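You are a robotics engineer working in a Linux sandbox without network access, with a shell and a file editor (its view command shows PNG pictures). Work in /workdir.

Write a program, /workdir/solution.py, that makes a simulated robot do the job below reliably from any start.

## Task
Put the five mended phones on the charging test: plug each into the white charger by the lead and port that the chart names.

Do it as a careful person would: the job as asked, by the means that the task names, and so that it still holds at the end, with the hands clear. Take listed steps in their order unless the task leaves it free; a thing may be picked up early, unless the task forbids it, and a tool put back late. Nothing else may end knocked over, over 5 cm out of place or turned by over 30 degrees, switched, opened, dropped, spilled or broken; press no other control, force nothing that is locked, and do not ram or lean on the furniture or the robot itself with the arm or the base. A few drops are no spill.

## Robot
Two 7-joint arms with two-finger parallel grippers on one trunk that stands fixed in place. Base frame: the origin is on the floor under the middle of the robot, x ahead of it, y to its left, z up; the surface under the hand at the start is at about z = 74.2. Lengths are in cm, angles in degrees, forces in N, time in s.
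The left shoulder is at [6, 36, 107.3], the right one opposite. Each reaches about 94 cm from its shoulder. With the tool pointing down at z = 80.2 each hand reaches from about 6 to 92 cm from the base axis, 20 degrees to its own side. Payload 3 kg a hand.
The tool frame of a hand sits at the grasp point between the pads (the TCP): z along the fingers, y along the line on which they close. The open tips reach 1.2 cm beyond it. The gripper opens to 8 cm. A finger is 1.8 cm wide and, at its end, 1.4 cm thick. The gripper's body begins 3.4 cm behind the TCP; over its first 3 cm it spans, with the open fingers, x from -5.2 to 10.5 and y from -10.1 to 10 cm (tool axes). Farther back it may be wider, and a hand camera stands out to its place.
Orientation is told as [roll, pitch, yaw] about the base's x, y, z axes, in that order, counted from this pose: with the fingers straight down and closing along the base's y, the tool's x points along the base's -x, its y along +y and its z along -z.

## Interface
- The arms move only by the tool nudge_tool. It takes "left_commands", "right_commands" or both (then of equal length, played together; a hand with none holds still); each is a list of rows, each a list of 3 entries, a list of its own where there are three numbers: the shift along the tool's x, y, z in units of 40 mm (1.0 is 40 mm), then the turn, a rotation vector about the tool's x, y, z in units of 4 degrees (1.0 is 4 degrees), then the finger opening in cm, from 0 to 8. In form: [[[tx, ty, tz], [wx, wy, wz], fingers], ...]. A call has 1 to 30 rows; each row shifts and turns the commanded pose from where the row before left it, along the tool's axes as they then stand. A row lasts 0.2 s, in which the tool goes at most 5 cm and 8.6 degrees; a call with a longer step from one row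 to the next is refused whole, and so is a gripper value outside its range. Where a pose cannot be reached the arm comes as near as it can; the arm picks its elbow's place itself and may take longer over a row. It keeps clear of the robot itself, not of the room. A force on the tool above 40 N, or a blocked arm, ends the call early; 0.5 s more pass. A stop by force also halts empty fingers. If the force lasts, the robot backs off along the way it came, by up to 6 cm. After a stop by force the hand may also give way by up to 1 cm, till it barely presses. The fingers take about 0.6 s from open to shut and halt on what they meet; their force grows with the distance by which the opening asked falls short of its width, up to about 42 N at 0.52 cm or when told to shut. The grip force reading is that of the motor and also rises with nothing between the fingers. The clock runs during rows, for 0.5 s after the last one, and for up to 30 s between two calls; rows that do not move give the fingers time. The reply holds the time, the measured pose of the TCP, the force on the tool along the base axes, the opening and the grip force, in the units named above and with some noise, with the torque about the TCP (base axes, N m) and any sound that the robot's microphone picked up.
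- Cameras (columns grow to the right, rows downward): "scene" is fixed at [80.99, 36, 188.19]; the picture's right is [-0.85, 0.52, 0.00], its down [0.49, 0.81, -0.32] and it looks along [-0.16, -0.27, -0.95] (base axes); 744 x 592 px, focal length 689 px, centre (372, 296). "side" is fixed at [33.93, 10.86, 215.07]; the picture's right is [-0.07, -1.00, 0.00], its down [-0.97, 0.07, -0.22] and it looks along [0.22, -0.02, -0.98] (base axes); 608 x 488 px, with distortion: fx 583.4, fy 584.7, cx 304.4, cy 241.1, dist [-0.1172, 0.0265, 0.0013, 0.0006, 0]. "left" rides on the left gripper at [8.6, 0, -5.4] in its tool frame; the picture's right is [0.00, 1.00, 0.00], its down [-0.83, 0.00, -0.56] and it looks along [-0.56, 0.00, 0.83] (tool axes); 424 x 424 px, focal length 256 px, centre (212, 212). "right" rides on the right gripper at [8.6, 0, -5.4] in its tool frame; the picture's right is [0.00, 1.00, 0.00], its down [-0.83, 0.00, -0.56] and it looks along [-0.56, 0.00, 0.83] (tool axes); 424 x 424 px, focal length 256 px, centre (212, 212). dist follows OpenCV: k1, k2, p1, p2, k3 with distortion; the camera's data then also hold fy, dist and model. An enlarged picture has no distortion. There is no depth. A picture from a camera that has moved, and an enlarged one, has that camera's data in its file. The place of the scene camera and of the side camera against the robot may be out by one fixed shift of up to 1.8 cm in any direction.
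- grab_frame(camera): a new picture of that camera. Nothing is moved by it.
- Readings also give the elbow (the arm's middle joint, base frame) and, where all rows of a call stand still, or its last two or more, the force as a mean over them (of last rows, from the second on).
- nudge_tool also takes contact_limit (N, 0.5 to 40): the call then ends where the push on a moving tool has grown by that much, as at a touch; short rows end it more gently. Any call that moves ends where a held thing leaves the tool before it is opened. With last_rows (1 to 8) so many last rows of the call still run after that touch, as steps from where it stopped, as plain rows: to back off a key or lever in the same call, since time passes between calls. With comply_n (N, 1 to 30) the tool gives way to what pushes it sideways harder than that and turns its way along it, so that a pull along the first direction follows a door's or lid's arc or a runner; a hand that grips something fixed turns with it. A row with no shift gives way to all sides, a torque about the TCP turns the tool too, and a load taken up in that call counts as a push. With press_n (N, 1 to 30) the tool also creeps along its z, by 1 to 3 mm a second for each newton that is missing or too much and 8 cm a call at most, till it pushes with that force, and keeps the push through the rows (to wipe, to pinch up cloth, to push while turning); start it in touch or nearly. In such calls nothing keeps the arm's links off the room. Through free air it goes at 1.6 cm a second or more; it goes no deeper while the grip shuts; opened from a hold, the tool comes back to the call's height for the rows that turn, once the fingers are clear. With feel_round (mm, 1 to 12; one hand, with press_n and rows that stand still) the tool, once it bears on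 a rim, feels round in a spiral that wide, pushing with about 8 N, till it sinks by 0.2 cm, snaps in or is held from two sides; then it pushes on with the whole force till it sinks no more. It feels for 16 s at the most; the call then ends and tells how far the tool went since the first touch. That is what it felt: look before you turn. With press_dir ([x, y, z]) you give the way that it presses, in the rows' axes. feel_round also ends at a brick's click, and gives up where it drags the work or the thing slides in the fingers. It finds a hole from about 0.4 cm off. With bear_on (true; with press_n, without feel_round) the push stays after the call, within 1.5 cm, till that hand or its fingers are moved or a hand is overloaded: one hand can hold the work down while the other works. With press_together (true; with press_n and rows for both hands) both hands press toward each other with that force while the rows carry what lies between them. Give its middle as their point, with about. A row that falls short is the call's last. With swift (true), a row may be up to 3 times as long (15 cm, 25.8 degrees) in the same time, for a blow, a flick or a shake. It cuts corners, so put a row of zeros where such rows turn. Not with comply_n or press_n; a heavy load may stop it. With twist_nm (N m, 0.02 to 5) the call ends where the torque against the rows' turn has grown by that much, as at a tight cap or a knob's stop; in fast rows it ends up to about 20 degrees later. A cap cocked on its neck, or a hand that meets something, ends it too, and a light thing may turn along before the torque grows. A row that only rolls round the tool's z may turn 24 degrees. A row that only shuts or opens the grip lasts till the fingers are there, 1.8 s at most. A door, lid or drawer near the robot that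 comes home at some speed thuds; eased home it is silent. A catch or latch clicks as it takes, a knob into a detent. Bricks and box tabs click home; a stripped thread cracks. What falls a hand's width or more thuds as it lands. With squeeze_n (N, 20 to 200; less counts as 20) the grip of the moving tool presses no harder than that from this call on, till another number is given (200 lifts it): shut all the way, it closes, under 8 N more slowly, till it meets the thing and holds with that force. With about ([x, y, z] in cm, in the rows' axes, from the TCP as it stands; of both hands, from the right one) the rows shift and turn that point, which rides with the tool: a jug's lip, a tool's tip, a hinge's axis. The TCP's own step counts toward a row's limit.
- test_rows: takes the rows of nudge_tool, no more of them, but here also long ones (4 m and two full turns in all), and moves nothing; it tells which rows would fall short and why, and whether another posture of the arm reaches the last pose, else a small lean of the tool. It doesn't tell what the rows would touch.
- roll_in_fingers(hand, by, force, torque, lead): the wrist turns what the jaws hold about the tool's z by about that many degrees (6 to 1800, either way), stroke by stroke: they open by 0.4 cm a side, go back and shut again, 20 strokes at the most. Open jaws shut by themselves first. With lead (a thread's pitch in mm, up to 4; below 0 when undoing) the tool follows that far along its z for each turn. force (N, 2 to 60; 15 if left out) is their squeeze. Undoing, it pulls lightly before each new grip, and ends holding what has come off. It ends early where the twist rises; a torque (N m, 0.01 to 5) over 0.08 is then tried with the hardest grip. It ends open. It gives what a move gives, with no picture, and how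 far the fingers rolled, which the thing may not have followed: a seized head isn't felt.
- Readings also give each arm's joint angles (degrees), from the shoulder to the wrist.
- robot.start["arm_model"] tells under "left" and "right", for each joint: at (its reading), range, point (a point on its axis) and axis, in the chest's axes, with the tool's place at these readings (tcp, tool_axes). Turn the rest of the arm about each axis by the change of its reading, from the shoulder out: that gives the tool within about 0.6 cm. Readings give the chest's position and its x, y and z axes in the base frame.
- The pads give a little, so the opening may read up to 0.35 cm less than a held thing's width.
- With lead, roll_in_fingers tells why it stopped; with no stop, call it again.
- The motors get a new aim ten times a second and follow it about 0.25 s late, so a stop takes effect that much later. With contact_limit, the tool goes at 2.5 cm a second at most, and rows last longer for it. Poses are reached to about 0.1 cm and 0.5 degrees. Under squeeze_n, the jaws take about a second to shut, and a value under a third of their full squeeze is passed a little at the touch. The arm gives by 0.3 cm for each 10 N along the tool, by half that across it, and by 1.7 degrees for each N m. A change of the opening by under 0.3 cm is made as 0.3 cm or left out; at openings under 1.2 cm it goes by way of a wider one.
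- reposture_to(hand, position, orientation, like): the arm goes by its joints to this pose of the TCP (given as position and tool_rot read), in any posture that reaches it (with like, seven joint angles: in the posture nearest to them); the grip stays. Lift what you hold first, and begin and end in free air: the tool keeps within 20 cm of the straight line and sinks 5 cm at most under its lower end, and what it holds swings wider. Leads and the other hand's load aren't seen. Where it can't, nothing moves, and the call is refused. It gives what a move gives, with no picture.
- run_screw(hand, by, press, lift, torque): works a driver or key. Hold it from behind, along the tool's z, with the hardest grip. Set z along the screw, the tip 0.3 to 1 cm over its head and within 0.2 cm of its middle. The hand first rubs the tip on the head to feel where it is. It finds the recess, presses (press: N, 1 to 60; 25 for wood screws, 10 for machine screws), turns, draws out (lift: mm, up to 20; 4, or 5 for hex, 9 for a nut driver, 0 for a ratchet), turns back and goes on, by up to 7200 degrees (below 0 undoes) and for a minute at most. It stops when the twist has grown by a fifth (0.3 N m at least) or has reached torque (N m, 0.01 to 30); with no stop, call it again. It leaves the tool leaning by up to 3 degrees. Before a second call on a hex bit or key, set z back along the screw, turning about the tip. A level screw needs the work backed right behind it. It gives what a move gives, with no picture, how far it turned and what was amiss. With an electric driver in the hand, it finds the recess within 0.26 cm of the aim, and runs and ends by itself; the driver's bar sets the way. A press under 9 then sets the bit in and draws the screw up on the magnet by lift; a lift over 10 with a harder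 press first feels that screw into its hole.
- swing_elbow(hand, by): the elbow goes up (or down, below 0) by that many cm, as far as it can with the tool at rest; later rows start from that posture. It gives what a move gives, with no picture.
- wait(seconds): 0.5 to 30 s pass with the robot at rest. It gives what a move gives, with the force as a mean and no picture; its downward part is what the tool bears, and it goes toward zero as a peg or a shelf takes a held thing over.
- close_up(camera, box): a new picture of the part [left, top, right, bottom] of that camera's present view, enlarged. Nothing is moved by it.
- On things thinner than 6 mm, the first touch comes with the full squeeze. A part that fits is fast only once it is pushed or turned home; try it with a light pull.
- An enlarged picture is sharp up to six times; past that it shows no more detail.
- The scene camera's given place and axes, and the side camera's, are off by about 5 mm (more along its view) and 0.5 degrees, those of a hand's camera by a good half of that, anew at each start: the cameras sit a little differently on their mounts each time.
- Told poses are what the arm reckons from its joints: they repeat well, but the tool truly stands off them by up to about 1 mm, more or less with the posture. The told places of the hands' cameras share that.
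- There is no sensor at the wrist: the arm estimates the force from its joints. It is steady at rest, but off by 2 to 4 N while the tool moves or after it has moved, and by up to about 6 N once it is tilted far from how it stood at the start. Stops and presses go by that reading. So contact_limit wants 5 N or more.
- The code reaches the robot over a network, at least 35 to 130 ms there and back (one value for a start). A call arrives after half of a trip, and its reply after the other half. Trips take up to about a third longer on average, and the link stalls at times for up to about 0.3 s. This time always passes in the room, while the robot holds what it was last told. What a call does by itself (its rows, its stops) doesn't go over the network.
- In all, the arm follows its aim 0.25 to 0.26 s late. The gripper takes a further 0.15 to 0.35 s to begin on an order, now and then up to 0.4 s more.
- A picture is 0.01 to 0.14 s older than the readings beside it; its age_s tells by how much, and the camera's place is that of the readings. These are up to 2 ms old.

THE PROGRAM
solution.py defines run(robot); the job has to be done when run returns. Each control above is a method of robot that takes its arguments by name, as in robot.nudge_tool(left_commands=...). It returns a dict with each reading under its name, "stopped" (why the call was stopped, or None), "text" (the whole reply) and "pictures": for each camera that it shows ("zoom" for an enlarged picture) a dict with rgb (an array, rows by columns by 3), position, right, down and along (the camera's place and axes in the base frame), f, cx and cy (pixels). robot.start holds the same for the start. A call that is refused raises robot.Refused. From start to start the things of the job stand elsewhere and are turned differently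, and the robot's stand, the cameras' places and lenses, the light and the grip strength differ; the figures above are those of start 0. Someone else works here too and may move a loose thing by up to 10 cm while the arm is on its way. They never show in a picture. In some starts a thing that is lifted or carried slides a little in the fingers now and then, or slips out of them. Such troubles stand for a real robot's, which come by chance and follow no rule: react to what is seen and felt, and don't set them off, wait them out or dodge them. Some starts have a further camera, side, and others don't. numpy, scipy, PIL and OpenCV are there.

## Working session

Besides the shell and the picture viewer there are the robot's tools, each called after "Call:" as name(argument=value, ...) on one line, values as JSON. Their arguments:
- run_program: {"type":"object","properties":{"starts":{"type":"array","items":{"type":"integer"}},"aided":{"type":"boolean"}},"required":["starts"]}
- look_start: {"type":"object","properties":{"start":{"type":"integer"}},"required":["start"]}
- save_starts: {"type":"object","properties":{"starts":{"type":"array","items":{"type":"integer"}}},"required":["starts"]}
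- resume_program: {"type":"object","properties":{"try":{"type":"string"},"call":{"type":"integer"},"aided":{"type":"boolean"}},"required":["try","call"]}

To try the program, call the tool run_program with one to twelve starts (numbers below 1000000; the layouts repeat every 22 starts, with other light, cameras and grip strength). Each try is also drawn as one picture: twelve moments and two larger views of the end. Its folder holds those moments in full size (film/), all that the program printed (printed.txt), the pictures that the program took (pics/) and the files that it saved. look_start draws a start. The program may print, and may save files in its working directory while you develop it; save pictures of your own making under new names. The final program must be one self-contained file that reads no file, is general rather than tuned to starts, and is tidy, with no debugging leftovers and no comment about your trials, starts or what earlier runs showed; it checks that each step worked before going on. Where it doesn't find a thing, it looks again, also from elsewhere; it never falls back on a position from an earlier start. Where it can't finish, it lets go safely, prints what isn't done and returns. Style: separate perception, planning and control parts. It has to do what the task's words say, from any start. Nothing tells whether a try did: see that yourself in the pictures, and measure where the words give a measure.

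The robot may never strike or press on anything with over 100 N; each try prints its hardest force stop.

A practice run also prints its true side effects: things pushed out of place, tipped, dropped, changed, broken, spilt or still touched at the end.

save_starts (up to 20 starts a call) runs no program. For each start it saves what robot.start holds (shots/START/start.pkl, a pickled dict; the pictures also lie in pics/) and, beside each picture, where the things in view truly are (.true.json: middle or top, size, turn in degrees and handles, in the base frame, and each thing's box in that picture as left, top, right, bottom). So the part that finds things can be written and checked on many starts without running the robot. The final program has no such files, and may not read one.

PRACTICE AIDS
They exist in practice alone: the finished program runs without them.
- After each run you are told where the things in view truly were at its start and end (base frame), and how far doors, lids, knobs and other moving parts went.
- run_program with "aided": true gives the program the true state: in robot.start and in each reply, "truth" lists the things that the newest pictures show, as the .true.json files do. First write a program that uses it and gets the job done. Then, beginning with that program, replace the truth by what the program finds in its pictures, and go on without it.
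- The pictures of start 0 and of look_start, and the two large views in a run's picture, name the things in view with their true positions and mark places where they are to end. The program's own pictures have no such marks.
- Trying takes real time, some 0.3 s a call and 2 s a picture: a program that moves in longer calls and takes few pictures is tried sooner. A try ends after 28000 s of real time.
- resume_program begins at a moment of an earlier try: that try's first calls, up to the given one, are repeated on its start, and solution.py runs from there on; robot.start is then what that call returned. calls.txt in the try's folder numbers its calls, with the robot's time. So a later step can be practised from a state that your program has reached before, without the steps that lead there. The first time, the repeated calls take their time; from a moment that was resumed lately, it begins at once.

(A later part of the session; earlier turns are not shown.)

Call:
run_program(starts=[12], aided=true)

```text
start 12: the program ran to its end; ended at 366 s after 376 calls; force stops 10, the hardest at 52 N; side effects: none; picture: runs/012_start12/film.png
truly, at the start (base frame, cm): green lead middle [68.6, 28.9, 74.4]; large green plug middle [67.8, 18.5, 74.6], turned -172.0 degrees; oval green plug middle [72.2, 19.1, 74.5], turned -172.0 degrees; red lead middle [43.3, 12.2, 74.2]; large red plug middle [41.6, 1.8, 74.4], turned -177.0 degrees; small red plug middle [46.0, 2.1, 74.3], turned -177.0 degrees; yellow lead middle [57.4, 2.9, 74.4]; large yellow plug middle [58.0, 13.4, 74.6], turned -16.0 degrees; oval yellow plug middle [62.3, 12.1, 74.5], turned -16.0 degrees; white lead middle [60.1, -30.3, 74.4]; large white plug middle [53.7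, -22.1, 74.6], turned 26.0 degrees; small white plug middle [57.7, -20.2, 74.5], turned 26.0 degrees; blue lead middle [67.9, -27.9, 74.4]; large blue plug middle [64.2, -18.1, 74.6], turned 8.0 degrees; oval blue plug middle [68.6, -17.5, 74.5], turned 8.0 degrees; mended phone middle [77.5, -16.2, 80.0], turned -90.0 degrees
truly, at the end (base frame, cm): green lead middle [58.4, 10.3, 76.6]; large green plug middle [64.7, 2.6, 76.4], turned -90.0 degrees; oval green plug middle [70.5, 14.2, 80.0], turned -90.0 degrees; red lead middle [58.5, 3.1, 76.3]; large red plug middle [64.7, -4.6, 76.4], turned -90.0 degrees; small red plug middle [70.4, 6.6, 80.0], turned -90.0 degrees; yellow lead middle [58.3, -6.1, 76.0]; large yellow plug middle [43.3, -4.1, 74.4], turned 73.0 degrees; oval yellow plug middle [70.4, -1.0, 80.1], turned -90.0 degrees; white lead middle [58.9, -11.7, 76.4]; large white plug middle [64.7, -8.2, 76.4], turned -90.0 degrees; small white plug middle [70.0, -8.6, 80.0], turned -89.0 degrees; blue lead middle [67.9, -27.9, 74.4]; large blue plug middle [64.2, -18.1, 74.6], turned 8.0 degrees; oval blue plug middle [68.6, -17.5, 74.5], turned 8.0 degrees; mended phone middle [77.7, -1.0, 80.0], turned -90.0 degrees
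4.8, -0.3] F [2.9, -0.7, -2.7] 2.18 ['stops so far: 10, the hardest at 52 N']
IN {'name': 'large green plug', 'centre': [64.8, 2.6, 76.4], 'size': [1.6, 0.8, 3.3], 'yaw': -90.0, 'tilt': 91, 'foot_top_z': [75.9, 76.8]}
go left [62.5 10.5 92.3] -> [62.46, 10.54, 92.23] [-0.3, -0.2, 0.0] F [0.6, -1.0, 0.6] open 7.95 0.0 None t 345.9 [] 0.4s
go left [61.65 14.14 89.63] -> [61.58, 14.03, 89.61] [0.2, -0.1, 27.5] F [0.5, -1.3, -1.2] open 7.95 0.0 None t 347.3 [] 0.4s
go left [58.98 12.78 80.63] -> [58.97, 12.91, 80.66] [-0.2, -15.1, 26.5] F [0.8, 0.8, -0.2] open 2.06 0.1 None t 349.0 [] 0.4s
PICK oval green plug {'name': 'oval green plug', 'centre': [59.6, 13.1, 74.5], 'size': [1.2, 0.7, 2.8], 'yaw': -63.0, 'tilt': 90, 'foot_top_z': [74.2, 74.9]}
go left [58.98 12.78 77.13] -> [58.98, 12.71, 77.08] [0.3, -14.7, 26.9] F [0.6, 1.3, -0.4] open 2.06 0.1 None t 349.9 [] 0.3s
go left [58.98 12.78 75.63] -> [59.0, 12.86, 75.63] [-0.1, -15.0, 27.0] F [0.6, 0.7, 0.3] open 2.06 0.1 None t 351.0 [] 0.4s
grip 1.07 40.6 None
go left [58.98 12.74 83.  ] -> [58.98, 12.86, 83.03] [-0.1, -15.0, 27.0] F [1.7, 0.6, -2.7] open 1.07 41.1 None t 354.0 [] 1.2s
go left [65.2  14.2  82.53] -> [65.27, 14.09, 82.53] [-0.1, -15.2, 0.1] F [0.9, 1.4, -1.1] open 1.07 41.2 None t 355.3 [] 1.3s
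go left [66.7  14.2  81.13] -> [66.59, 14.25, 81.14] [0.1, -14.9, 0.1] F [0.9, -0.4, -0.4] open 1.07 40.9 None t 356.3 [] 1.0s
HELD {'name': 'oval green plug', 'centre': [67.3, 14.3, 80.0], 'size': [1.2, 0.7, 2.8], 'yaw': -90.0, 'tilt': 90, 'foot_top_z': [79.7, 80.4]}
go left [68.84 14.15 81.17] -> [68.86, 14.23, 81.1] [0.2, -14.8, 0.1] F [-0.1, 0.2, -1.5] open 1.07 41.0 None t 357.1 [] 0.7s
go left [68.84 14.15 81.17] -> [68.84, 14.15, 81.21] [0.1, -14.9, 0.1] F [-0.4, 0.6, -1.9] open 1.07 41.1 None t 357.9 [] 0.5s
rel [2.05, 0, 0] [69.8, 14.13, 81.13] [-0.3, -14.5, -0.2] F [-0.1, 0.9, -0.7] 1.07 ['heard: snap', 'stops so far: 10, the hardest at 52 N', "stopped in row 13 (left hand): the force on the tool changed by as much as was asked; the commanded pose now lies on the row's line, as far along as t"]
grip 1.87 0.0 None
rel [-0.5, 0, 7] [69.33, 14.11, 88.19] [-0.4, -14.9, -0.1] F [0.8, 0.5, -0.7] 1.87 ['stops so far: 10, the hardest at 52 N']
IN {'name': 'oval green plug', 'centre': [70.5, 14.2, 80.0], 'size': [1.2, 0.7, 2.8], 'yaw': -90.0, 'tilt': 90, 'foot_top_z': [79.7, 80.4]}
go left [ 61.2  -1.  100. ] -> [61.15, -1.01, 99.96] [0.2, 0.0, 0.2] F [-0.5, -0.6, 0.3] open 8.0 0.1 None t 366.0 [] 0.5s
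```

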